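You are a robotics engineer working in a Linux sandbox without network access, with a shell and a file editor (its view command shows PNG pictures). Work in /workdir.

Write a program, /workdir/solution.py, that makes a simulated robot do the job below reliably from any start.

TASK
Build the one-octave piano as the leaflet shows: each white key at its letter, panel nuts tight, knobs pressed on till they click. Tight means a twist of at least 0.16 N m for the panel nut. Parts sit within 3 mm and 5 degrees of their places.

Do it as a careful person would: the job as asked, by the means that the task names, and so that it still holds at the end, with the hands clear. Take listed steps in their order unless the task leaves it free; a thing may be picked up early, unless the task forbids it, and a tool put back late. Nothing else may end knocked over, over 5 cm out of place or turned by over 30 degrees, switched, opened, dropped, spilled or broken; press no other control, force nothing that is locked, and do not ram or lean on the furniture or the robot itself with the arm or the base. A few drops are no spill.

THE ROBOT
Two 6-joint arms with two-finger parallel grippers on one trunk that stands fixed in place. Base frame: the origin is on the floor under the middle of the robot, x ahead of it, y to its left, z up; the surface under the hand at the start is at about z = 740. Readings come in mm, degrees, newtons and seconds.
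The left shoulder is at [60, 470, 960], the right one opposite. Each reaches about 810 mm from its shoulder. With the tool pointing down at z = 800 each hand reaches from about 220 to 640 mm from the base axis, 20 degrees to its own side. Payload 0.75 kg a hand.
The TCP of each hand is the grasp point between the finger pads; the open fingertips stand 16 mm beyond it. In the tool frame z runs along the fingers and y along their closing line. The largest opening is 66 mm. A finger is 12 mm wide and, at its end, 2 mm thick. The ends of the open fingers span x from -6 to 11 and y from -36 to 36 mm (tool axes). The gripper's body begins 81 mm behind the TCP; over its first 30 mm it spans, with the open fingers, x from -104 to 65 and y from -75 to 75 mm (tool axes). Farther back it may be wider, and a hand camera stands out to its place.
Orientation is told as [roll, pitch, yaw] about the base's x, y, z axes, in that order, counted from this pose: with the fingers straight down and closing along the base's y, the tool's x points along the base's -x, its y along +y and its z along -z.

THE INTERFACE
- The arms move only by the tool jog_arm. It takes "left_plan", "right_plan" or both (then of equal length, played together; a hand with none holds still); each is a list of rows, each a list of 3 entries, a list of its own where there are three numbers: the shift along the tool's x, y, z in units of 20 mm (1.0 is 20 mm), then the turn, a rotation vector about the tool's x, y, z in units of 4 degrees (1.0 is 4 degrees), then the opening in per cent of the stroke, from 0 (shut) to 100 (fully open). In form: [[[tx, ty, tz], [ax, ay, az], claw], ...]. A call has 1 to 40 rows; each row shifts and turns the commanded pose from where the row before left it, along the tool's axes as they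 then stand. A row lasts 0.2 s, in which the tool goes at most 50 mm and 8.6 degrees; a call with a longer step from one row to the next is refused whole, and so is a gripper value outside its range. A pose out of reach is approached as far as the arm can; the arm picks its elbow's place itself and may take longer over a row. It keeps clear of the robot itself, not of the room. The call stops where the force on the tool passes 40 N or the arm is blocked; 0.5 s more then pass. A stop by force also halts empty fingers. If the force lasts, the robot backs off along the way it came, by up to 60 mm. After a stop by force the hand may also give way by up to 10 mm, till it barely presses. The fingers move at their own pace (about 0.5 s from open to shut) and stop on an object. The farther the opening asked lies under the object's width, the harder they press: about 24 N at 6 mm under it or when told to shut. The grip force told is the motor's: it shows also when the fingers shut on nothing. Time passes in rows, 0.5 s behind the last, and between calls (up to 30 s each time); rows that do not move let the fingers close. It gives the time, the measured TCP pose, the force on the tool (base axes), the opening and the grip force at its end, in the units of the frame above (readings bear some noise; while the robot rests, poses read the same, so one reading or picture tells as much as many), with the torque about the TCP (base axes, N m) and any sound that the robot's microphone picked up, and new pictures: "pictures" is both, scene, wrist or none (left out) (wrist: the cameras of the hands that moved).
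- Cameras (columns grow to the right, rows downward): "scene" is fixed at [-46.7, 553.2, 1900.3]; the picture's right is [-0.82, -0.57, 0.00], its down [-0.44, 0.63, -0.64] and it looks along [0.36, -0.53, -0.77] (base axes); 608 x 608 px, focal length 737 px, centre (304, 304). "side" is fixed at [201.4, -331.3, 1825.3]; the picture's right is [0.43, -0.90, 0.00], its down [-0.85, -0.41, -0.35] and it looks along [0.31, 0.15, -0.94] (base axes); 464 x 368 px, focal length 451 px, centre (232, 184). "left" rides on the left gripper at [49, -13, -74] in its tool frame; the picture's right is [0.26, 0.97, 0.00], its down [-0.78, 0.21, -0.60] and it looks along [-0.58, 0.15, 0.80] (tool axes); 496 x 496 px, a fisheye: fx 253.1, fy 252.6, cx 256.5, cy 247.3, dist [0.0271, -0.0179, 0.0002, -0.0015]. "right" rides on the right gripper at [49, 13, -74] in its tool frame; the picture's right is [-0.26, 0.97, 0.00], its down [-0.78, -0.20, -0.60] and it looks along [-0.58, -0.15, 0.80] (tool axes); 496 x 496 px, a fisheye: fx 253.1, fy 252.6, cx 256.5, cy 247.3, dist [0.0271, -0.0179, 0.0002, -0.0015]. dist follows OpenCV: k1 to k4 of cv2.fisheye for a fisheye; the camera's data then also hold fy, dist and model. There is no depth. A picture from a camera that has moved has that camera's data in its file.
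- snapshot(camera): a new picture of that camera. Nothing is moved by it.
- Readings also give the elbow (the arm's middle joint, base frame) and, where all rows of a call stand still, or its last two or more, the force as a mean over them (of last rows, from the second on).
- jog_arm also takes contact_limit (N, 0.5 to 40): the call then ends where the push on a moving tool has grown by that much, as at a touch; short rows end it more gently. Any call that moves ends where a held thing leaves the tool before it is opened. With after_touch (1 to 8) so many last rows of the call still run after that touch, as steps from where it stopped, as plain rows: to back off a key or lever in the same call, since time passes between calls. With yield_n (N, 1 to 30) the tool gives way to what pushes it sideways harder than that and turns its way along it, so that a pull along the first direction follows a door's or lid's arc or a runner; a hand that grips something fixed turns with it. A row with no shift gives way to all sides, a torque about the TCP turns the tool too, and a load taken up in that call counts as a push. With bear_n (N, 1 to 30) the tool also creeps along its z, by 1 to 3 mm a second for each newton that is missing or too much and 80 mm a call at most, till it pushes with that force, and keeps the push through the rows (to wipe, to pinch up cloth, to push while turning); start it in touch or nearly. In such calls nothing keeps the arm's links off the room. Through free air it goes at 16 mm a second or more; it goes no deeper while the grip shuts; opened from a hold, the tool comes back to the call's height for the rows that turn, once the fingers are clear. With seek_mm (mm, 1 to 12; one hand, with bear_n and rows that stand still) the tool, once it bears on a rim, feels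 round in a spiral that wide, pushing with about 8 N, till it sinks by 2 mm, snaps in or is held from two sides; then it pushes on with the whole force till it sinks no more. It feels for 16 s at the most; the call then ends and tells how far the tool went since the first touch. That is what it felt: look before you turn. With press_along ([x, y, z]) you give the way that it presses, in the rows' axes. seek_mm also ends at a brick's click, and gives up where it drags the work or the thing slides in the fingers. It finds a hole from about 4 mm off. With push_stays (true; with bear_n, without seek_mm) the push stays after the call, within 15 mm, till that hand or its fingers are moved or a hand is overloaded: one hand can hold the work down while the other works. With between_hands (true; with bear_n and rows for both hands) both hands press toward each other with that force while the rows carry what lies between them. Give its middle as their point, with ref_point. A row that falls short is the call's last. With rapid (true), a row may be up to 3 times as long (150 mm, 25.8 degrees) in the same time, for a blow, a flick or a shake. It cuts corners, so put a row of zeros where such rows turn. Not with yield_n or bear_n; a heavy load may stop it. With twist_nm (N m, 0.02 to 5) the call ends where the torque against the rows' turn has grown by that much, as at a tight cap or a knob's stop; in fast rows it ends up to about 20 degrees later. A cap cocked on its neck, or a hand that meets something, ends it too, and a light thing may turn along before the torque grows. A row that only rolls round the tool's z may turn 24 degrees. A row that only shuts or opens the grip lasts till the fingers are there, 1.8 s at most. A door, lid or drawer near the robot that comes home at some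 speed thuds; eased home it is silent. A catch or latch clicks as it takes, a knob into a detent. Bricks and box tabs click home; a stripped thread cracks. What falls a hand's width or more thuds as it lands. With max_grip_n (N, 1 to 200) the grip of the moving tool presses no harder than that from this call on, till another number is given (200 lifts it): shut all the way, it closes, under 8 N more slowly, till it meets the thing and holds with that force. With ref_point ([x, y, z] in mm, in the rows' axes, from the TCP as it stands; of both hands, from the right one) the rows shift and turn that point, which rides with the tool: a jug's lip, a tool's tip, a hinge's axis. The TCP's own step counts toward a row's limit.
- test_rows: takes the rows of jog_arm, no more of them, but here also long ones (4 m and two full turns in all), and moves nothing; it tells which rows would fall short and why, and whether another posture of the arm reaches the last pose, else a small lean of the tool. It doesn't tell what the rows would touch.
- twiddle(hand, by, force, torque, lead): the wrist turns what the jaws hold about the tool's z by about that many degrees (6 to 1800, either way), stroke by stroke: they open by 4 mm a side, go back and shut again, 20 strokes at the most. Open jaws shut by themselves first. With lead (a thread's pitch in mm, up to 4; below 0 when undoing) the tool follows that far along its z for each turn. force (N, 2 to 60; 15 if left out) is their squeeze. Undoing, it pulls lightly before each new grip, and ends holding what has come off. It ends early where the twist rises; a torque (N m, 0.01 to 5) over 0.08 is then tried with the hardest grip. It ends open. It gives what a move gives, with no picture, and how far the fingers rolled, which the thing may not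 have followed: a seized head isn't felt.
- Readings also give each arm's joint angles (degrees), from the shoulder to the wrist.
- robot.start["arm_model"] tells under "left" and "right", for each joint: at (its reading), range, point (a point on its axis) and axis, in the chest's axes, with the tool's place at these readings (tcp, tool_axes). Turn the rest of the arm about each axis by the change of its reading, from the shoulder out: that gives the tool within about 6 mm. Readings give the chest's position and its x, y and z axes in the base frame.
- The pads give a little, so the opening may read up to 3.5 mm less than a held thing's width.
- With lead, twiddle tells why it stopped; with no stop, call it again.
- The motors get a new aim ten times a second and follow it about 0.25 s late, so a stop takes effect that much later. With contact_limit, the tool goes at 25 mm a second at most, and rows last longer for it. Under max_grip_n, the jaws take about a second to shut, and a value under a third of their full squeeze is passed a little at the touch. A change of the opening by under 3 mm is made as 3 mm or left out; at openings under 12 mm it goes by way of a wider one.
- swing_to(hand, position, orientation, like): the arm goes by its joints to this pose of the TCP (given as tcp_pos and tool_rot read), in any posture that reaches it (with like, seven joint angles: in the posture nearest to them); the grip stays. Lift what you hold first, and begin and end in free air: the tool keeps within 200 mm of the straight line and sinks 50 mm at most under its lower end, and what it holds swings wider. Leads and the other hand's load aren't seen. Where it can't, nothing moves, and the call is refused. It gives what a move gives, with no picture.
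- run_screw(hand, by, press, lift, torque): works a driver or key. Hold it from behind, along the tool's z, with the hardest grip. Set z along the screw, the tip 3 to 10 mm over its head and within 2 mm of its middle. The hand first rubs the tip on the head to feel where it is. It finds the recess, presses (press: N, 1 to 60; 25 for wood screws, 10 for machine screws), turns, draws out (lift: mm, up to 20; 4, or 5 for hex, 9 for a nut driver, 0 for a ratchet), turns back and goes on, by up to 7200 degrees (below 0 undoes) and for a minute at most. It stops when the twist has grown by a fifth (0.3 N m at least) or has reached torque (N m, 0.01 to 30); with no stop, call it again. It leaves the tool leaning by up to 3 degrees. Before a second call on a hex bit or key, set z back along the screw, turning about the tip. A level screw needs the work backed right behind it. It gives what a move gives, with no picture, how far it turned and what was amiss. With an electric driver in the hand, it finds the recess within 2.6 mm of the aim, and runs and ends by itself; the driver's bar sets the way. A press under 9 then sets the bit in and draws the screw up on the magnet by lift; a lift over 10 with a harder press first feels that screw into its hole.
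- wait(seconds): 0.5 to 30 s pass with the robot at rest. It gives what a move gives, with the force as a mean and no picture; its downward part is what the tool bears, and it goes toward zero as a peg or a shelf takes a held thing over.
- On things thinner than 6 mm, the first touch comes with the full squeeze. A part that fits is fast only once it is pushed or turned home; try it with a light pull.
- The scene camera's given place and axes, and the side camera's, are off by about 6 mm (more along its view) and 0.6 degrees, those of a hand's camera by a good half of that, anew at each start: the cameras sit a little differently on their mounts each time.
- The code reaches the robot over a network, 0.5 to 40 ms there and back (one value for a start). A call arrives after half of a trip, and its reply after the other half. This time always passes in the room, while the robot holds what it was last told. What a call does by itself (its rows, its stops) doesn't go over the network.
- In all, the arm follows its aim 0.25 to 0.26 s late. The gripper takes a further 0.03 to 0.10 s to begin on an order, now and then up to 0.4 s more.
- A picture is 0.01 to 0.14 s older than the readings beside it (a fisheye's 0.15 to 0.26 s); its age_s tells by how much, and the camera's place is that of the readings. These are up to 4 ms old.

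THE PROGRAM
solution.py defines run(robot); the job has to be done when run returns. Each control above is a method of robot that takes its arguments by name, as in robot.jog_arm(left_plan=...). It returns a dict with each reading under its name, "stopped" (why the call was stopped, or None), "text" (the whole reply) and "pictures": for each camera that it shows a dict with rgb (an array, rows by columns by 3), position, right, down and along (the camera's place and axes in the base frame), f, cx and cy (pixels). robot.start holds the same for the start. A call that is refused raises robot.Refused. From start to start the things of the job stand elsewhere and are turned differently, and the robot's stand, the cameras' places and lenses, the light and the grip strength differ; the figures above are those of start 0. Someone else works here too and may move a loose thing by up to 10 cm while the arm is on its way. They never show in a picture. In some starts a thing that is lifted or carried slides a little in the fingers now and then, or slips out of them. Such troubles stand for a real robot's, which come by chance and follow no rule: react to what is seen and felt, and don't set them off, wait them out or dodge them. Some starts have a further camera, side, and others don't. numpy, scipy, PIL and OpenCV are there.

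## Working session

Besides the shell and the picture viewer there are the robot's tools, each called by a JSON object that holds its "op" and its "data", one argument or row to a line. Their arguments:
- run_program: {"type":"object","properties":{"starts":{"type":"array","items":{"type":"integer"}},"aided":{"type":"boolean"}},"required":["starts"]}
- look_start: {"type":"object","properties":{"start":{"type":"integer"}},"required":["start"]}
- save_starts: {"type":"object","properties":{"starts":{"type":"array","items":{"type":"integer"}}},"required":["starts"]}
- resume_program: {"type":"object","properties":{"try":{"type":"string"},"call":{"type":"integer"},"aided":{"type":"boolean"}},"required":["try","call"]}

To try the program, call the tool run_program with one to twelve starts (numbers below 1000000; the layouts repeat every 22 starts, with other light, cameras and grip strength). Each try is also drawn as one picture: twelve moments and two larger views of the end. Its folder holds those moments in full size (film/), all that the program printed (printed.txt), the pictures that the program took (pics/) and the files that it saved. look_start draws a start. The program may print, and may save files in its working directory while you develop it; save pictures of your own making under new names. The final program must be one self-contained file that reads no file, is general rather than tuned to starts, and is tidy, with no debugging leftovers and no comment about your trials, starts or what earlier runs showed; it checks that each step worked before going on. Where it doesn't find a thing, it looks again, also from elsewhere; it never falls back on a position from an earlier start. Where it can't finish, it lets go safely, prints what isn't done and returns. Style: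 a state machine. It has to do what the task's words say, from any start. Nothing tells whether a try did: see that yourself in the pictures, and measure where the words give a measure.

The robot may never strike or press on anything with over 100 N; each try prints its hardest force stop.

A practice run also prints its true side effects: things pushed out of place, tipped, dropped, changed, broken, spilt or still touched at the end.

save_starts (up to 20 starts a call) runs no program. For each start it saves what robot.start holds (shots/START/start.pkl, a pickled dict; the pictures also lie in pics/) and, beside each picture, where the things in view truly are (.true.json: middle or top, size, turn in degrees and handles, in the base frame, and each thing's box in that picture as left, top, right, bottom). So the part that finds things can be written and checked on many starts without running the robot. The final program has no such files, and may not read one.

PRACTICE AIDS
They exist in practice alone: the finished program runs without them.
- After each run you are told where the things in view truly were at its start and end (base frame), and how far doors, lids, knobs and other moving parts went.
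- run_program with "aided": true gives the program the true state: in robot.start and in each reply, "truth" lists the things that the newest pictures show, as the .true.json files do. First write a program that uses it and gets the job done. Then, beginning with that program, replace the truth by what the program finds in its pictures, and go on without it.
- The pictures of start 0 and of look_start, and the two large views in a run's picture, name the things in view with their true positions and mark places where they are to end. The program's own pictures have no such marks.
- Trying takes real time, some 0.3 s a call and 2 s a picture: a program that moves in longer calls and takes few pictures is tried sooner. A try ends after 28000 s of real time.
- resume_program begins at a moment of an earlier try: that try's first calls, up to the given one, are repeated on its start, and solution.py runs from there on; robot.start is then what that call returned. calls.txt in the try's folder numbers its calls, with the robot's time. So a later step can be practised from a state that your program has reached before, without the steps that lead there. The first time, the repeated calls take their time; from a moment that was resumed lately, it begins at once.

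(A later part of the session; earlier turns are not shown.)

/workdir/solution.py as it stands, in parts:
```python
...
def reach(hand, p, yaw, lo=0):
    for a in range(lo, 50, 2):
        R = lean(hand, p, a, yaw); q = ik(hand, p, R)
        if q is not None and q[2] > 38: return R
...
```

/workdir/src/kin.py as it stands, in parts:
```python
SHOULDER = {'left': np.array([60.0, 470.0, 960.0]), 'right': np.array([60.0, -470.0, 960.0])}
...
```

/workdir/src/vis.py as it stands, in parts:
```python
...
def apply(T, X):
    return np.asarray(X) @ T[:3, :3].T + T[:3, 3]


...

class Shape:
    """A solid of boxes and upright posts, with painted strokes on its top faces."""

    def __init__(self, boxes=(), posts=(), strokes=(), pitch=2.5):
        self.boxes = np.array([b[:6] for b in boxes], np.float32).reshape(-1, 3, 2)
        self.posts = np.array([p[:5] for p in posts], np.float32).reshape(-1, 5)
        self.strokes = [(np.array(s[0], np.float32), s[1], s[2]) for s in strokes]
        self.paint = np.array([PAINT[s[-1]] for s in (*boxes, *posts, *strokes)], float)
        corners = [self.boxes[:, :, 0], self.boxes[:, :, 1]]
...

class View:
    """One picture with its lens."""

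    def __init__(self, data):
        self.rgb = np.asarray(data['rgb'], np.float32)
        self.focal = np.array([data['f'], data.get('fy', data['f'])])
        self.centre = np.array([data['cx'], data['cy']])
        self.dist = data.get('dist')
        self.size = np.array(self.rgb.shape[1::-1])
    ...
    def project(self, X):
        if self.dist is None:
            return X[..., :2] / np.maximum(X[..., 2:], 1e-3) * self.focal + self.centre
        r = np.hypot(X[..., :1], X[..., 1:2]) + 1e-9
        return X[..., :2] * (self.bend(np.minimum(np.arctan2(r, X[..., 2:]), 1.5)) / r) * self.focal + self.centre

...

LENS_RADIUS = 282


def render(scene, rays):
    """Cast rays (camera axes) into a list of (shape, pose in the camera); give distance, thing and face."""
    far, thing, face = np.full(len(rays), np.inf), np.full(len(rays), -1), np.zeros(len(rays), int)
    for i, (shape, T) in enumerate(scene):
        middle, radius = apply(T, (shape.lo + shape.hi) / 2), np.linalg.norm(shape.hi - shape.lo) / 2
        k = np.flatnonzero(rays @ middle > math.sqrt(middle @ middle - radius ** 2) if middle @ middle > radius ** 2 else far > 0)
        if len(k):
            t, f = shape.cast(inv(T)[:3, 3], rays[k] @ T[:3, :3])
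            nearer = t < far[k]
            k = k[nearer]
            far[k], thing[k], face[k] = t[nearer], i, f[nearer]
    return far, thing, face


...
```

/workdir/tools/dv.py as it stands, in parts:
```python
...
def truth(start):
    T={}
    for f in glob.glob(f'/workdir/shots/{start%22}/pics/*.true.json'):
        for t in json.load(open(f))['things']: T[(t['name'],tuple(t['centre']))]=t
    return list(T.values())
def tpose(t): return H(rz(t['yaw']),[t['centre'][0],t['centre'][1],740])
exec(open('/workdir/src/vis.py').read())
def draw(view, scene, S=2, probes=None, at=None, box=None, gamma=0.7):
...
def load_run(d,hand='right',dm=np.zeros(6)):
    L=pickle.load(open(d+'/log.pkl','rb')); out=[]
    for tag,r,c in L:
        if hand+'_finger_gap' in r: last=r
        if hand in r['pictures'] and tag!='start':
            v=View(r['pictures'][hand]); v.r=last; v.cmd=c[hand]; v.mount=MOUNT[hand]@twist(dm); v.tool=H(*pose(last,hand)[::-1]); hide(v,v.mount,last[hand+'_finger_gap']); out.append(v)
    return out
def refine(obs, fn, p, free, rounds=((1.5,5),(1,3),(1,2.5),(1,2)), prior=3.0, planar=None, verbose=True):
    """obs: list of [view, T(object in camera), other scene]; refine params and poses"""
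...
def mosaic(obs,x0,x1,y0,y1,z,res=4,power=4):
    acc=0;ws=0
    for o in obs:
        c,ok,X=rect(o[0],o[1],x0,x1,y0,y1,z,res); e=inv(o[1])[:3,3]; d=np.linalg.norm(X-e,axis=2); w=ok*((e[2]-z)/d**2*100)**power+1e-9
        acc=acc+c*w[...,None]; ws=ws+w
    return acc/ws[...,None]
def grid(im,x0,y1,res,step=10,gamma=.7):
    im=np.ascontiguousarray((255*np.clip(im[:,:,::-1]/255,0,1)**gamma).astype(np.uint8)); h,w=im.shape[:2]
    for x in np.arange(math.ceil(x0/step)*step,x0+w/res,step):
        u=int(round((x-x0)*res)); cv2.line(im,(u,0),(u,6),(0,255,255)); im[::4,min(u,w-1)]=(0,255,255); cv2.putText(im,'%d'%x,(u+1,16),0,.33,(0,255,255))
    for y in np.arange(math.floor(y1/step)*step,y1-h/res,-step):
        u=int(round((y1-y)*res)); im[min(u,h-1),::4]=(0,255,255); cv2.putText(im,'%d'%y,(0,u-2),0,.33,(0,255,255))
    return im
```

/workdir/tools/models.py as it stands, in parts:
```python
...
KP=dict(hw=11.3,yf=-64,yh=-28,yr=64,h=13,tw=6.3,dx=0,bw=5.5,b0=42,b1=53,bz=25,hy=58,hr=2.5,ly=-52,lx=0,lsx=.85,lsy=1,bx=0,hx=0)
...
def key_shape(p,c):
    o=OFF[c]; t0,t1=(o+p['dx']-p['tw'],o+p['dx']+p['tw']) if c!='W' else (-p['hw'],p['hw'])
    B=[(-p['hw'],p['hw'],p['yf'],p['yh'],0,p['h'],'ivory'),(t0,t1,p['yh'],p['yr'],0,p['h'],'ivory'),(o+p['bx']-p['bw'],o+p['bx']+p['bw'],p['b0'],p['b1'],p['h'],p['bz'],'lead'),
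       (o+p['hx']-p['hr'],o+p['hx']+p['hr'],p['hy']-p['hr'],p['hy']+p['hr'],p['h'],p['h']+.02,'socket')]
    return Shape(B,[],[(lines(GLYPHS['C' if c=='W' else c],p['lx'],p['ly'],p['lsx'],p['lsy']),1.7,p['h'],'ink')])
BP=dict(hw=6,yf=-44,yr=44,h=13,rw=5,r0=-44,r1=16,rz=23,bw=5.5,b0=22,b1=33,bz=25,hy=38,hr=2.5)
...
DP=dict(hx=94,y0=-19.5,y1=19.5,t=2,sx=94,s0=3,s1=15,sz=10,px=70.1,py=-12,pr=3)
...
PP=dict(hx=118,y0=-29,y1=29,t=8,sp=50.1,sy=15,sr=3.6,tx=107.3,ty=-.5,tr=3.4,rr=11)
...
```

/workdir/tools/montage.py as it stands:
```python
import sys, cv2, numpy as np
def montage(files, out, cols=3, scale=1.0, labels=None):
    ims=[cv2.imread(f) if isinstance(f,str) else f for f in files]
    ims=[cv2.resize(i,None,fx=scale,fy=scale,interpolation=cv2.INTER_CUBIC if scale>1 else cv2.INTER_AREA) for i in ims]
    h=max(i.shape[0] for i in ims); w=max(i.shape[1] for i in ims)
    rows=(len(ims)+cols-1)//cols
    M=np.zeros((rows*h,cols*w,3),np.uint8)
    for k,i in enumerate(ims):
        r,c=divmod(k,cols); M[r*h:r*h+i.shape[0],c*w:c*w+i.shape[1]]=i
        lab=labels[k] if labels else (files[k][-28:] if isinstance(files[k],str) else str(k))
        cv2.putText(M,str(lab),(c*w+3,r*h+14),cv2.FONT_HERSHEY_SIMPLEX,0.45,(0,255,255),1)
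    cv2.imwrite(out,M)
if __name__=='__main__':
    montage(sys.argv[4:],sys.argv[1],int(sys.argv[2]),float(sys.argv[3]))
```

```bash
cd /workdir; cat > tools/m2.py <<'E'
exec(open('/workdir/tools/dv.py').read()); exec(open('/workdir/tools/models.py').read())
W,m,M0=pickle.load(open('tmp/finger.pkl','rb')); O=pickle.load(open('tmp/m1.pkl','rb'))
R={run:load_run(f'runs/{run}',dm=m[2*s+1]) for s,run in ((9,'005_start9'),(0,'003_start0'),(2,'005_start2'))}
ims=[];P={}
RR=((2,7),(1.5,5),(1,3),(1,2.5),(1,2))
for n in O:
    obs=[[R[run][vi],T] for s,run,vi,T,sc in O[n] if sc>.45]; print(n)
    if n in 'GBCF':
        fn=lambda p:key_shape(p,n); p=refine(obs,fn,KP,'hw yh h tw dx bw b0 b1 bz hy hr ly lx lsx lsy bx hx'.split(),RR)
        ims.append(grid(np.rot90(mosaic(obs,-16,16,-70,70,p['h'],5,6),-1),-70,16,5))
    if n=='k': fn=black_shape; p=refine(obs,fn,BP,'hw h rw r0 r1 rz bw b0 b1 bz'.split(),RR)
    if n=='b': fn=board_shape; p=refine(obs,fn,DP,'y0 t sx s0 s1 sz px py pr'.split(),RR)
    if n=='p': fn=panel_shape; p=refine(obs,fn,PP,'y0 sp sy sr tx ty tr rr'.split(),RR)
    P[n]=p
    if n in 'kBC':
        for o in sorted(obs,key=lambda o:np.linalg.norm(o[1][:3,3]))[:3:2]:
            uv=o[0].project(o[1][:3,3]); x,y=np.clip(uv-[116,75],0,[496-233,496-150]).astype(int)
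            ims.append(draw(o[0],[(fn(p),o[1])],S=3,box=(x,y,x+233,y+150),gamma=.5 if n=='k' else .8))
A=[i for i in ims if i.shape[0]<200]; B=[i for i in ims if i.shape[0]>200]
montage(A,'tmp/a.png',2); montage(B,'tmp/b.png',2); a=cv2.imread('tmp/a.png'); b=cv2.imread('tmp/b.png'); cv2.imwrite('tmp/m.png',np.vstack([a[:,:1398],b[:,:1398]]))
E
time python tools/m2.py | grep -v scores
```

```text
G
hw=11.38(0.12) yh=-24.67(0.36) h=11.82(0.73) tw=6.31(0.05) dx=0.10(0.09) bw=5.35(0.17) b0=39.15(0.39) b1=52.38(0.49) bz=24.12(0.83) hy=58.00(3.00) hr=1.78(2.17) ly=-50.89(0.17) lx=-0.08(0.11) lsx=0.91(0.03) lsy=0.91(0.02) bx=0.19(0.22) hx=0.72(2.17)
B
hw=11.26(0.08) yh=-25.13(0.26) h=17.36(0.55) tw=6.42(0.04) dx=-0.16(0.09) bw=5.15(0.11) b0=38.65(0.29) b1=51.92(0.37) bz=29.10(0.68) hy=56.63(0.33) hr=2.84(0.19) ly=-51.09(0.14) lx=-0.16(0.10) lsx=0.87(0.02) lsy=0.90(0.02) bx=-0.45(0.19) hx=-0.16(0.32)
C
hw=11.31(0.06) yh=-24.87(0.20) h=11.42(0.33) tw=6.41(0.03) dx=-0.16(0.06) bw=5.25(0.11) b0=38.74(0.22) b1=51.48(0.29) bz=23.82(0.49) hy=56.77(0.29) hr=2.53(0.17) ly=-50.94(0.10) lx=0.27(0.08) lsx=1.01(0.02) lsy=0.96(0.01) bx=-0.19(0.14) hx=-0.12(0.24)
F
hw=11.36(0.07) yh=-24.63(0.25) h=11.71(0.72) tw=6.41(0.04) dx=0.10(0.08) bw=5.22(0.13) b0=38.90(0.27) b1=51.84(0.37) bz=23.92(0.86) hy=56.79(0.33) hr=2.48(0.19) ly=-50.86(0.15) lx=-0.02(2.90) lsx=0.94(0.76) lsy=1.02(0.02) bx=0.18(0.18) hx=-0.05(0.29)
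k
hw=5.85(0.08) h=12.21(0.48) rw=4.72(0.07) r0=-43.37(0.22) r1=18.50(0.39) rz=22.91(0.70) bw=5.38(0.12) b0=18.34(0.45) b1=31.43(0.43) bz=24.84(0.74)
b
y0=-19.61(0.06) t=0.88(0.23) sx=92.45(0.12) s0=2.70(0.05) s1=15.13(0.05) sz=8.77(0.22) px=69.79(0.09) py=-11.42(0.08) pr=2.81(0.05)
p
y0=-29.00(0.09) sp=50.07(0.06) sy=15.05(0.06) sr=3.73(0.04) tx=107.06(0.12) ty=-0.99(0.12) tr=3.47(0.07) rr=11.19(0.03)
real	0m9.227s
user	0m8.370s
sys	0m1.282s
```

View /workdir/tmp/m.png

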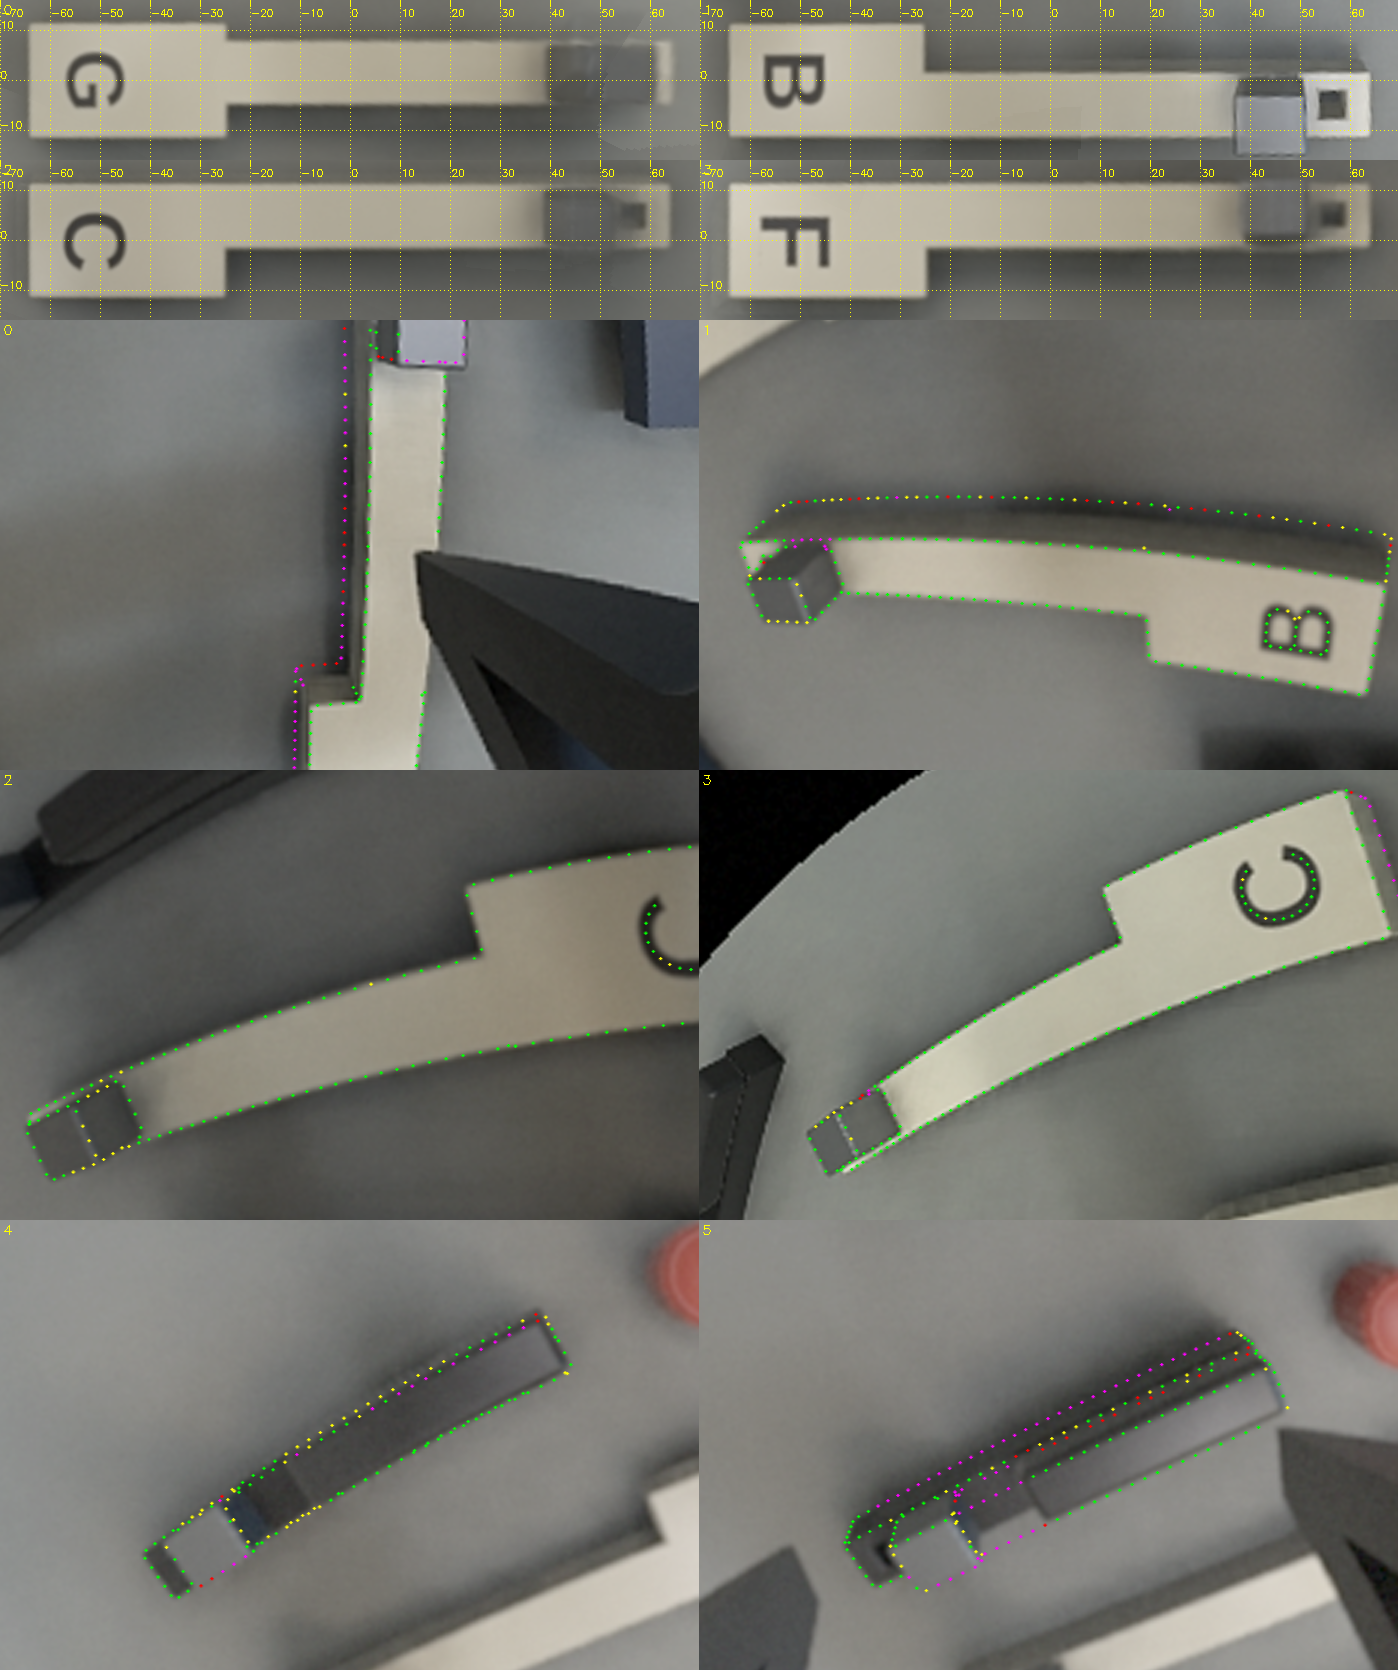

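```bash
cd /workdir; python - <<'E'
exec(open('tools/dv.py').read())
L=pickle.load(open('runs/005_start9/log.pkl','rb'))
r=L[3][1]; d=r['pictures']['right']; print({k:(v if k!='rgb' else 0) for k,v in d.items()}); print(L[2][1]['right_tcp_pos'],L[2][1]['right_tool_rot']); print(L[2][1]['text'][:900])
for s in (2,4,9):
  L=pickle.load(open(f'runs/005_start{s}/log.pkl','rb'))
  print([( [t['centre'][:2]+[t['yaw']] for t in r['truth'] if t['name']=='piano case'][0]) for tag,r,c in L if tag=='pull'], [(r['right_contact_force'],r['right_grip_force']) for tag,r,c in L if tag=='pull'][-1])
# clearances between keys
def poly(t):
    w,l=t['size'][:2]; u=np.linspace(-.5,.5,40); P=np.vstack([np.c_[u*w,0*u+s*l] for s in(-.5,.5)]+[np.c_[0*u+s*w,u*l] for s in(-.5,.5)])
    return apply(tpose(t),np.c_[P,0*P[:,0]])[:,:2]
for s in range(22):
    T=truth(s); o=[]
    for a in T:
        if 'key' not in a['name']: continue
        g=apply(tpose(a),[0,5,0])[:2]
        d=min(np.linalg.norm(poly(b)-g,axis=1).min() for b in T if b is not a)
        if d<28: o.append('%s:%d'%(a['name'][:2],d))
    far=max(min(np.hypot(*(np.array(t['centre'][:2])-SHOULDER[h][:2])) for h in SHOULDER) for t in T if 'key' in t['name'])
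    print(s,'far %d'%far,*o,end=' | ')
E
```

```text
{'position': array([ 452.7, -137.9,  974.8]), 'right': array([ 0.26,  0.97, -0.  ]), 'down': array([ 0.78, -0.21,  0.6 ]), 'along': array([ 0.58, -0.15, -0.8 ]), 'f': 253.1, 'cx': 256.5, 'cy': 247.3, 'fy': 252.6, 'dist': array([ 0.03, -0.02,  0.  , -0.  ]), 'model': 'fisheye', 'age_s': 0.176, 'rgb': 0}
[500.4, -150.6, 900.7] [-0.1, 0.0, 0.0]
clock: 5.2
left_tcp_pos: [300.3, 349.3, 997.3]
left_tool_rot: [-0.7, -0.2, 0.2]
left_contact_force: [3.9, -1.0, 0.7]
left_ft_torque: [-0.01, -0.1, 0.01]
left_finger_gap: 66.0
left_grip_force: 0.1
left_joint angles: [26.3, -15.9, 0.0, 118.9, 0.5, 76.5, 26.3]
left_elbow: [38.0, 480.9, 1264.8]
right_tcp_pos: [500.4, -150.6, 900.7]
right_tool_rot: [-0.1, 0.0, 0.0]
right_contact_force: [-6.4, -5.5, -0.9]
right_ft_torque: [0.11, -0.08, 0.0]
right_finger_gap: 66.0
right_grip_force: 0.0
right_joint angles: [36.0, 42.7, 0.0, 55.0, 0.0, 82.5, 36.0]
right_elbow: [259.9, -325.1, 1140.0]
right joints allow a turn about the tool's z of: [130.0, -210.0]
chest position: [0.0, 0.1, 960.1]
chest axes: [[1.0, 0.0, 0.0], [0.0, 1.0, 0.0], [0.0, 0.0, 1.0]]
[[570.0, -160.0, -88.0], [563.0, -163.0, -89.0], [556.0, -166.0, -90.0], [549.0, -168.0, -92.0], [542.0, -170.0, -93.0], [534.0, -171.0, -94.0]] ([13.0, 3.0, 1.7], 26.1)
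[[572.0, -157.0, -95.0], [563.0, -160.0, -95.0], [555.0, -163.0, -96.0], [547.0, -165.0, -96.0], [539.0, -167.0, -97.0], [530.0, -169.0, -98.0]] ([12.6, 4.4, 2.6], 33.0)
[[528.0, -151.0, -85.0], [520.0, -155.0, -86.0], [513.0, -157.0, -87.0], [505.0, -159.0, -87.0], [497.0, -161.0, -88.0], [489.0, -163.0, -89.0]] ([12.8, 2.2, 2.8], 33.5)
0 far 678 | 1 far 699 | 2 far 729 | 3 far 720 | 4 far 715 | 5 far 709 | 6 far 679 | 7 far 679 | 8 far 659 | 9 far 719 bl:24 | 10 far 704 | 11 far 674 | 12 far 711 | 13 far 695 | 14 far 689 | 15 far 722 | 16 far 691 | 17 far 706 | 18 far 704 | 19 far 695 | 20 far 625 | 21 far 734 bl:25 bl:25 | 
```

```bash
cd /workdir; python - <<'E'
exec(open('tools/dv.py').read())
out=[]
for s in range(22):
    for t in truth(s):
        if 'key' not in t['name']: continue
        h=min(SHOULDER,key=lambda h:np.hypot(*(np.array(t['centre'][:2])-SHOULDER[h][:2]))); d=np.array(t['centre'][:2])-SHOULDER[h][:2]
        rel=(t['yaw']+90-math.degrees(math.atan2(d[1],d[0]))+180)%360-180
        if np.hypot(*d)>655: out.append((int(np.hypot(*d)),int(rel),t['name'][:2],h[0],s))
print(*['%d/%d %s%s%d'%o for o in sorted(out)[::-1]],sep='; ')
print(max(t['centre'][1] for s in range(22) for t in truth(s)), min(t['centre'][1] for s in range(22) for t in truth(s)))
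E
```

```text
734/-133 whl21; 729/57 bll2; 722/36 wil15; 720/88 whl3; 719/43 wil9; 718/78 whl2; 715/48 wil4; 711/46 bll12; 709/32 bll5; 707/-124 whl12; 706/42 wil17; 704/34 wil18; 704/30 wil10; 703/42 wil3; 702/-73 whl18; 700/48 bll9; 699/-53 bll1; 697/29 bll15; 695/34 whl13; 695/32 wil19; 694/30 wil5; 694/27 whl10; 691/165 blr19; 691/39 bll16; 689/35 whl5; 689/35 bll19; 689/-144 bll14; 688/43 wil12; 686/38 bll17; 680/61 wil13; 679/33 wil6; 679/-22 wir7; 678/31 wil0; 678/-47 wir16; 677/36 bll0; 676/-42 wir1; 675/36 wil21; 674/40 wil11; 669/45 bll7; 669/-2 blr5; 668/32 bll10; 668/20 whl11; 667/22 whl12; 660/49 blr6; 659/43 wil8; 659/-147 blr3; 655/9 bll11
291.0 -594.0
```

```bash
cd /workdir; mkdir -p old lib; cp src/* old/; cat > lib/00_head.py <<'E'
"""Build the one-octave piano with two soft arms, steered by the hand cameras.

The program knows the shapes of the kit.  It finds them in the pictures of the hands, keeps
their poses and the errors of the arms in one Kalman filter, and closes every grasp and every
fit by looking again.  Lengths are mm and angles degrees; poses are 4 x 4 matrices.
"""
import itertools
import math
from collections import namedtuple

import cv2
import numpy as np
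from numpy.lib.stride_tricks import sliding_window_view
from scipy.ndimage import gaussian_filter1d, uniform_filter1d
from scipy.optimize import least_squares
from scipy.spatial.transform import Rotation

TABLE_Z = 740.0


# ---------------------------------------------------------------- poses

def frame(R=None, p=(0, 0, 0)):
    T = np.eye(4)
    if R is not None:
        T[:3, :3] = R
    T[:3, 3] = p
    return T


def shift(x=0.0, y=0.0, z=0.0):
    return frame(None, (x, y, z))


def turn(axis, angle):
    c, s = math.cos(math.radians(angle)), math.sin(math.radians(angle))
    i, j = (axis + 1) % 3, (axis + 2) % 3
    T = np.eye(4)
    T[i, i], T[i, j], T[j, i], T[j, j] = c, -s, s, c
    return T


def inv(T):
    return frame(T[:3, :3].T, -T[:3, :3].T @ T[:3, 3])


def apply(T, X):
    return np.asarray(X) @ T[:3, :3].T + T[:3, 3]


def twist(v):
    """The pose of a shift and a rotation vector."""
    return frame(cv2.Rodrigues(np.radians(np.array(v[3:], float)))[0], v[:3])


def untwist(T):
    return np.concatenate([T[:3, 3], Rotation.from_matrix(T[:3, :3]).as_rotvec(degrees=True)])


def adjoint(T):
    """Turns a small twist of the frame T into the same motion of the frame that T is given in."""
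    R, A = T[:3, :3], np.zeros((6, 6))
    A[:3, :3] = A[3:, 3:] = R
    A[:3, 3:] = np.radians(np.cross(T[:3, 3], R.T).T)
    return A


def on_table(x, y, yaw, z=0.0):
    return shift(x, y, TABLE_Z + z) @ turn(2, yaw)


def yaw_of(T):
    return math.degrees(math.atan2(T[1, 0], T[0, 0]))


def tilt_of(T):
    return math.degrees(math.acos(np.clip(T[2, 2], -1, 1)))


def norm(v, axis=-1):
    return np.linalg.norm(v, axis=axis)


DOWN = turn(1, 180)


E
python - <<'E'
s=open('/workdir/src/vis.py').read()
a=s.index('class Shape:'); b=s.index('class View:'); c=s.index('LENS_RADIUS = '); d=s.index('def render(')
head='''# ---------------------------------------------------------------- shapes

PAINT = dict(table=(120, 124, 124), ivory=(205, 202, 188), ink=(45, 45, 48), black=(34, 34, 36), lead=(85, 90, 102),
             wood=(150, 102, 58), navy=(52, 62, 88), felt=(110, 38, 38), pot=(30, 85, 55), steel=(150, 155, 165),
             shaft=(95, 95, 105), white=(195, 195, 190), pcb=(45, 120, 68), rubber=(140, 140, 140), hole=(22, 24, 28),
             socket=(60, 58, 48), brass=(150, 118, 35), red=(170, 45, 42), yellow=(190, 155, 35), green=(40, 135, 72))
FACE_SHADE = np.array([0.58, 0.58, 0.58, 0.58, 0.3, 1.0])


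'''
open('/workdir/lib/10_shapes.py','w').write(head+s[a:b])
E
cat > lib/15_kit.py <<'E'
# ---------------------------------------------------------------- the kit
# Every part has its origin in the middle of its underside, x toward the high notes and y toward the rear.

def arc(x, y, a, b, start, stop, n):
    return [(x + a * math.cos(t), y + b * math.sin(t)) for t in np.radians(np.linspace(start, stop, n + 1))]


def segments(paths, x=0.0, y=0.0, scale=1.0):
    return [(x + scale * a[0], y + scale * a[1], x + scale * b[0], y + scale * b[1])
            for path in paths for a, b in zip(path, path[1:])]


GLYPHS = dict(C=[arc(0.2, 0, 5.1, 5.7, 35, 325, 10)],
              D=[[(-4.6, 5.7), (-4.6, -5.7), *arc(-0.5, 0, 5.6, 5.7, -90, 90, 6), (-4.6, 5.7)]],
              E=[[(5.2, 5.7), (-4.4, 5.7), (-4.4, -5.7), (5.2, -5.7)], [(-4.4, 0), (3.9, 0)]],
              F=[[(5, 5.7), (-3.4, 5.7), (-3.4, -5.7)], [(-3.4, -0.7), (4.8, -0.7)]],
              G=[[*arc(0.1, 0, 5.3, 5.7, 38, 315, 10), (5, -3.6), (5, -0.6), (0.8, -0.6)]],
              A=[[(-5.1, -5.8), (-0.7, 5.7), (0.7, 5.7), (5.1, -5.8)], [(-3.5, -2.3), (3.5, -2.3)]],
              B=[[(-4.7, 5.7), (-4.7, -5.7), *arc(1.7, -2.7, 3.3, 3, -90, 90, 4), (-4.7, 0.3)],
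                 [*arc(1.4, 3, 3, 2.7, -90, 90, 4), (-4.7, 5.7)]])
LETTERS = 'CDEFGABC'
LETTER_X = 23.6 * (np.arange(8) - 3.5)
PIN_X = np.r_[-94.4 + 14.16 * (np.arange(5) + 0.5), -23.6 + 94.4 / 7 * (np.arange(7) + 0.5), 77.88]
WHITE_PINS, BLACK_PINS = (0, 2, 4, 5, 7, 9, 11, 12), (1, 3, 6, 8, 10)
SHAFT_X = dict(red=-50.1, yellow=0.0, green=50.1)
FLOOR_Z, RAIL_Z, DECK_Z, POST_Z = 12.0, 21.5, 47.0, 66.0
KEY_HEIGHT, PANEL_HEIGHT, NUT_HEIGHT, KNOB_HEIGHT = 12.5, 8.0, 8.0, 14.0
PIN_Y, SHAFT_Y, STUD_X, STUD_Y = 44.5, 67.9, 107.0, 52.0


def case_shape():
    boxes = [(-118, 118, -82, 82, 3, FLOOR_Z, 'navy'), (-97, 97, -82, -77.8, FLOOR_Z, 18.1, 'navy'),
             (-97, 97, 76, 82, FLOOR_Z, DECK_Z, 'navy'), (-97, 97, 37.8, 52.9, FLOOR_Z, RAIL_Z, 'felt')]
    posts = []
    for side, x in ((-1, (-118, -97)), (1, (97, 118))):
        boxes += [(*x, -82, 21.8, FLOOR_Z, 27.9, 'wood'), (*x, 21.8, 82, FLOOR_Z, DECK_Z, 'wood')]
        posts += [(side * STUD_X, STUD_Y, 2.5, DECK_Z, POST_Z, 'steel'), (side * 70, -44.3, 2.4, FLOOR_Z, 18.2, 'white')]
    for x in SHAFT_X.values():
        boxes.append((x - 6.4, x + 6.4, SHAFT_Y - 6.4, SHAFT_Y + 6.4, FLOOR_Z, 41, 'pot'))
        posts.append((x, SHAFT_Y, 2.95, 41, POST_Z, 'shaft'))
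    letters = [(segments(GLYPHS[c], x, -62.2, 0.975), 2.8, FLOOR_Z, 'white') for c, x in zip(LETTERS, LETTER_X)]
    return Shape(boxes, posts, letters)


def white_shape(i):
    x, h = PIN_X[WHITE_PINS[i]] - LETTER_X[i], KEY_HEIGHT
    half = 6.5 if i < 3 else 6.3
    body = [(-11.3, 11.3, -64, -24.9, 0, h, 'ivory'), (x - half, x + half, -24.9, 64, 0, h, 'ivory')]
    if i == 7:
        body = [(-11.3, 11.3, -64, 64, 0, h, 'ivory')]
    return Shape(body + [(x - 5.3, x + 5.3, 38.8, 51.8, h, 24.6, 'lead'), (x - 2.5, x + 2.5, 54.3, 59.3, h, h + 0.02, 'socket')],
                 [], [(segments(GLYPHS[LETTERS[i]], 0, -51, 0.93), 1.7, h, 'ink')])


def black_shape():
    return Shape([(-5.85, 5.85, -44, 44, 0, KEY_HEIGHT, 'black'), (-4.75, 4.75, -43.4, 7, KEY_HEIGHT, 23, 'black'),
                  (-5.3, 5.3, 18.4, 31.4, KEY_HEIGHT, 24.6, 'lead')])


def board_shape():
    return Shape([(-94, 94, -19.5, 19.5, 0, 1.5, 'pcb'), (-92.5, 92.5, 2.7, 15.1, 1.5, 9.5, 'rubber')],
                 [(x, -11.4, 2.85, 1.5, 1.52, 'table') for x in (-70, 70)])


def panel_shape():
    h = PANEL_HEIGHT
    holes = [(x, -1, 3.5, h, h + 0.02, 'hole') for x in (-STUD_X, STUD_X)]
    holes += [(x, 15, 3.75, h, h + 0.02, 'hole') for x in SHAFT_X.values()]
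    rings = [(segments([arc(x, 15, 11.25, 11.25, 0, 360, 20)]), 2.5, h, paint) for paint, x in SHAFT_X.items()]
    return Shape([(-118, 118, -29, 29, 0, h, 'navy')], holes, rings)


def nut_shape():
    return Shape([], [(0, 0, 10, 0, NUT_HEIGHT, 'brass'), (0, 0, 3, NUT_HEIGHT, NUT_HEIGHT + 0.02, 'socket')], pitch=2)


def knob_shape(paint):
    return Shape([], [(0, 0, 8, 0, KNOB_HEIGHT, paint)], pitch=2)


E
cat > lib/30_arm_model.py <<'E'
# ---------------------------------------------------------------- the arm's geometry

SHOULDER = dict(left=np.array([60.0, 470.0, 960.0]), right=np.array([60.0, -470.0, 960.0]))
UPPER_ARM, FOREARM, HAND = (59.55, 0.0, 300.0), 300.0, 199.8
UPPER_LENGTH, UPPER_ANGLE = math.hypot(*UPPER_ARM), math.degrees(math.atan2(UPPER_ARM[0], UPPER_ARM[2]))
JOINT_LOW, JOINT_HIGH = np.array([-100, -60, 26, -100, 12, -166]), np.array([100, 67, 165, 100, 120, 166])


def forward(side, q):
    """The tool's pose at the six joint angles."""
    elbow = shift(*SHOULDER[side]) @ turn(2, q[0]) @ turn(1, q[1]) @ shift(*UPPER_ARM)
    return elbow @ turn(1, q[2]) @ shift(z=FOREARM) @ turn(2, q[3]) @ turn(1, q[4]) @ turn(2, q[5]) @ shift(z=HAND)


def inverse(side, T):
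    """The joint angles that bring the tool to T, or as near as the stretched arm comes."""
    x, y, z = T[:3, 3] - HAND * T[:3, 2] - SHOULDER[side]
    span = min(math.hypot(x, y, z), UPPER_LENGTH + FOREARM - 1e-6)
    bend = math.degrees(math.acos((span ** 2 - UPPER_LENGTH ** 2 - FOREARM ** 2) / (2 * UPPER_LENGTH * FOREARM)))
    rise = math.acos((span ** 2 + UPPER_LENGTH ** 2 - FOREARM ** 2) / (2 * span * UPPER_LENGTH))
    waist = math.degrees(math.atan2(y, x))
    shoulder = math.degrees(math.atan2(math.hypot(x, y), z) - rise) - UPPER_ANGLE
    M = (turn(2, waist) @ turn(1, shoulder + bend + UPPER_ANGLE)).T @ T
    wrist = math.atan2(M[1, 2], M[0, 2]), math.acos(max(-1, min(1, M[2, 2]))), math.atan2(M[2, 1], -M[2, 0])
    return np.array([waist, shoulder, bend + UPPER_ANGLE, *map(math.degrees, wrist)])


def joint_room(side, T):
    """How far the tightest joint stays inside its working range; below 0 the pose is out of reach."""
    q = inverse(side, T)
    return min((q - JOINT_LOW).min(), (JOINT_HIGH - q).min())


E
cat > src/e4.py <<'E'
import pickle
class Arm:
    def __init__(s, robot, side):
        s.robot, s.side = robot, side; s.read(robot.start); s.aim = forward(side, s.q); s.log = []
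        s.sag = np.array([0, -.35, 0, 0, -.3, 0.]); s.band = np.array([.17, .85, .55, .3, .45, .3])
    def read(s, r):
        s.r = r; s.q = inverse(s.side, frame(Rotation.from_euler('xyz', r[s.side + '_tool_rot'], degrees=True).as_matrix(), r[s.side + '_tcp_pos']) @ DOWN)
    def send(s, qs, pictures):
        rows = []
        for q in qs:
            T = forward(s.side, q); d = untwist(inv(s.aim) @ T); rows.append([list(d[:3] / 20), list(d[3:] / 4), 100]); s.aim = T
        while rows:
            r = s.robot.jog_arm(**{s.side + '_plan': rows[:40]}, pictures=pictures if len(rows) <= 40 else 'none'); rows = rows[40:]
        s.read(r); return r
    def go(s, q1, tag, pictures='wrist', hold=2):
        q0 = s.q; d = untwist(inv(forward(s.side, q0)) @ forward(s.side, q1)); n = int(max(norm(d[:3]) / 25, np.abs(q1 - q0).sum() / 6)) + 1
        sign = np.sign(q1 - q0) * (np.abs(q1 - q0) > .02)
        qs = [q0 + (q1 - q0) * k / n + s.sag + sign * s.band for k in range(0 if n > 1 else 1, n + 1)]
        push = qs[-1]; qs += [push] * hold + [q1 + s.sag] * 2
        r = s.send(qs, pictures)
        s.log.append((tag, q0, q1, push, s.q, dict(r)))
        err = (q1 - s.q); 
        if tag == 'fine':
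            e = np.clip(err, -.3, .3) * np.abs(sign); s.sag += .35 * e; s.band += .25 * e * sign
        elif tag == 'trim':
            s.sag += .5 * err * np.abs(sign)
        return r
def lean(hand, p, ang, yaw=0.0):
    d = np.array(p[:2]) - SHOULDER[hand][:2]; d = d / norm(d)
    return shift(*p) @ twist([0, 0, 0, d[1] * ang, -d[0] * ang, 0]) @ turn(2, yaw) @ DOWN
def run(robot):
    A = Arm(robot, 'right'); L = Arm(robot, 'left'); rng = np.random.default_rng(0)
    c = [t for t in robot.start['truth'] if t['name'] == 'piano case'][0]; cx, cy, _ = c['centre']
    try:
        L.go(inverse('left', lean('left', [300, 350, 1000], 0)), 'park', 'none')
        def look(p, yaw, lo=0):
            for a in range(lo, 50, 2):
                T = lean('right', p, a, yaw)
                if inverse('right', T)[2] > 38: A.go(inverse('right', T), 'look'); return
        for p, yaw, lo in [([cx - 30, cy, 900], 0, 0), ([cx + 20, cy - 40, 860], 0, 0), ([cx + 50, cy - 80, 845], 0, 0), ([cx + 40, cy + 30, 850], 0, 0),
                           ([cx - 60, cy - 50, 815], 0, 0), ([cx - 50, cy + 40, 820], 0, 0), ([cx - 110, cy, 820], 0, 15), ([cx - 150, cy - 100, 900], 0, 25), ([cx - 150, cy + 100, 900], 0, 20),
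                           ([cx - 40, cy - 90, 830], 45, 0), ([cx, cy - 60, 850], 90, 0), ([cx + 30, cy - 140, 820], 90, 0), ([cx - 30, cy - 170, 820], 90, 20),
                           ([cx - 40, cy - 40, 850], 140, 0), ([cx - 20, cy - 40, 850], 175, 0), ([cx - 90, cy - 40, 820], 175, 0), ([cx - 130, cy - 40, 860], 175, 0), ([cx - 60, cy, 850], 90, 0), ([cx - 60, cy, 850], 0, 0), ([cx - 60, cy + 30, 850], -45, 0), ([cx - 60, cy, 830], -90, 0), ([cx - 40, cy - 20, 810], 0, 15)]:
            look(p, yaw, lo)
        home = lean('right', [cx - 40, cy - 20, 810], 16, 0)
        for k in range(3): A.go(inverse('right', home), 'trim')
        off = np.zeros(6)
        for k in range(36):
            size = (4, 1.5, .6)[k % 3]; off = .8 * off + rng.normal(size=6) * size * np.array([1, 1, 1, .2, .2, .2]) * .6
            A.go(inverse('right', home @ twist(off)), 'fine', hold=2 if k < 24 else 0)
        for k in range(3):
            robot.wait(seconds=2); A.go(A.q, 'still')
        for x in range(640, 680, 6):
            T = lean('right', [x, -470, 900], 0); d = untwist(inv(A.aim) @ T)
            print(x, inverse('right', T)[2], robot.test_rows(right_plan=[[list(d[:3] / 20), list(d[3:] / 4), 100]])['text'][:100])
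    finally:
        pickle.dump(A.log, open('log.pkl', 'wb'))
E
cat lib/00_head.py lib/30_arm_model.py src/e4.py > solution.py; python -c "
exec(open('solution.py').read())
q=np.array([30,40,70,5,60,-50.]); print(inverse('right',forward('right',q)), inverse('right',shift(346.3,-232.7,1011)@DOWN))"
```

```text
[ 30.  40.  70.   5.  60. -50.] [ 3.96536665e+01  3.03471090e+00  9.57132882e+01 -4.53038364e-15
  8.12520009e+01  3.96536665e+01]
```

{"op": "run_program", "data": {
  "starts": [4,2],
  "aided": true
}}

```text
start 4: the program ran to its end; ended at 175 s after 76 calls; force stops 0; side effects: none; picture: runs/006_start4/film.png
truly, at the start (base frame, mm): piano case middle [574.0, -155.0, 773.0], turned -95.0 degrees; contact board middle [422.0, -157.0, 745.0], turned -93.0 degrees; white piano key middle [548.0, -359.0, 752.0], turned -86.0 degrees; white piano key middle [391.0, 23.0, 752.0], turned -95.0 degrees; white piano key middle [538.0, 139.0, 752.0], turned -91.0 degrees; white piano key middle [546.0, -316.0, 752.0], turned -91.0 degrees; white piano key middle [398.0, -377.0, 752.0], turned -70.0 degrees; white piano key middle [565.0, 222.0, 752.0], turned 47.0 degrees; white piano key middle [352.0, -290.0, 752.0], turned -93.0 degrees; wide piano key middle [630.0, 38.0, 752.0], turned -79.0 degrees; black piano key middle [548.0, 96.0, 752.0], turned -99.0 degrees; black piano key middle [365.0, 86.0, 752.0], turned 84.0 degrees; black piano key middle [574.0, -448.0, 752.0], turned 43.0 degrees; black piano key middle [395.0, 167.0, 752.0], turned -118.0 degrees; black piano key middle [530.0, -545.0, 752.0], turned 172.0 degrees; top panel middle [316.0, -128.0, 758.0], turned -94.0 degrees
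truly, at the end (base frame, mm): piano case middle [574.0, -155.0, 773.0], turned -95.0 degrees; contact board middle [422.0, -157.0, 745.0], turned -93.0 degrees; white piano key middle [548.0, -359.0, 752.0], turned -86.0 degrees; white piano key middle [391.0, 23.0, 752.0], turned -95.0 degrees; white piano key middle [538.0, 139.0, 752.0], turned -91.0 degrees; white piano key middle [546.0, -316.0, 752.0], turned -91.0 degrees; white piano key middle [398.0, -377.0, 752.0], turned -70.0 degrees; white piano key middle [565.0, 222.0, 752.0], turned 47.0 degrees; white piano key middle [352.0, -290.0, 752.0], turned -93.0 degrees; wide piano key middle [630.0, 38.0, 752.0], turned -79.0 degrees; black piano key middle [548.0, 96.0, 752.0], turned -99.0 degrees; black piano key middle [365.0, 86.0, 752.0], turned 84.0 degrees; black piano key middle [574.0, -448.0, 752.0], turned 43.0 degrees; black piano key middle [395.0, 167.0, 752.0], turned -118.0 degrees; black piano key middle [530.0, -545.0, 752.0], turned 172.0 degrees; top panel middle [316.0, -128.0, 758.0], turned -94.0 degrees
640 31.270113247733956 every row is in reach
646 23.388281060546248 every row is in reach
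652 11.233854760600936 right hand would fall short: row 1 (row 1: the arm is stretched; short by 5.0 mm and 0.0 degrees; no
658 11.233854760600936 right hand would fall short: row 1 (row 1: the arm is stretched; short by 15.0 mm and 1.0 degrees; n
664 11.233854760600936 right hand would fall short: row 1 (row 1: the arm is stretched; short by 24.0 mm and 1.0 degrees; n
670 11.233854760600936 right hand would fall short: row 1 (row 1: the arm is stretched; short by 35.0 mm and 2.0 degrees; n
676 11.233854760600936 right hand would fall short: row 1 (row 1: the arm is stretched; short by 43.0 mm and 2.0 degrees; n

start 2: the program ran to its end; ended at 171 s after 75 calls; force stops 0; side effects: none; picture: runs/006_start2/film.png
truly, at the start (base frame, mm): piano case middle [572.0, -159.0, 773.0], turned -87.0 degrees; contact board middle [395.0, -126.0, 745.0], turned -93.0 degrees; white piano key middle [565.0, -371.0, 752.0], turned -87.0 degrees; white piano key middle [369.0, 26.0, 752.0], turned -95.0 degrees; white piano key middle [533.0, 146.0, 752.0], turned -79.0 degrees; white piano key middle [551.0, -320.0, 752.0], turned -97.0 degrees; white piano key middle [392.0, -362.0, 752.0], turned -88.0 degrees; white piano key middle [743.0, 247.0, 752.0], turned -30.0 degrees; white piano key middle [351.0, -293.0, 752.0], turned -102.0 degrees; wide piano key middle [514.0, 16.0, 752.0], turned -115.0 degrees; black piano key middle [674.0, 77.0, 752.0], turned -65.0 degrees; black piano key middle [381.0, 73.0, 752.0], turned -84.0 degrees; black piano key middle [589.0, -412.0, 752.0], turned -84.0 degrees; black piano key middle [409.0, 185.0, 752.0], turned -162.0 degrees; black piano key middle [674.0, -550.0, 752.0], turned -43.0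 degrees; top panel middle [303.0, -132.0, 758.0], turned -92.0 degrees
truly, at the end (base frame, mm): piano case middle [572.0, -159.0, 773.0], turned -87.0 degrees; contact board middle [395.0, -126.0, 745.0], turned -93.0 degrees; white piano key middle [565.0, -371.0, 752.0], turned -87.0 degrees; white piano key middle [369.0, 26.0, 752.0], turned -95.0 degrees; white piano key middle [533.0, 146.0, 752.0], turned -79.0 degrees; white piano key middle [551.0, -320.0, 752.0], turned -97.0 degrees; white piano key middle [392.0, -362.0, 752.0], turned -88.0 degrees; white piano key middle [743.0, 247.0, 752.0], turned -30.0 degrees; white piano key middle [351.0, -293.0, 752.0], turned -102.0 degrees; wide piano key middle [514.0, 16.0, 752.0], turned -115.0 degrees; black piano key middle [674.0, 77.0, 752.0], turned -65.0 degrees; black piano key middle [381.0, 73.0, 752.0], turned -84.0 degrees; black piano key middle [589.0, -412.0, 752.0], turned -84.0 degrees; black piano key middle [409.0, 185.0, 752.0], turned -162.0 degrees; black piano key middle [674.0, -550.0, 752.0], turned -43.0 degrees; top panel middle [303.0, -132.0, 758.0], turned -92.0 degrees
640 31.270113247733956 every row is in reach
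646 23.388281060546248 every row is in reach
652 11.233854760600936 right hand would fall short: row 1 (row 1: the arm is stretched; short by 3.0 mm and 0.0 degrees; no
658 11.233854760600936 right hand would fall short: row 1 (row 1: the arm is stretched; short by 15.0 mm and 1.0 degrees; n
664 11.233854760600936 right hand would fall short: row 1 (row 1: the arm is stretched; short by 24.0 mm and 1.0 degrees; n
670 11.233854760600936 right hand would fall short: row 1 (row 1: the arm is stretched; short by 32.0 mm and 2.0 degrees; n
676 11.233854760600936 right hand would fall short: row 1 (row 1: joint 2 at its end (1 is at the shoulder); short by 43.0
```

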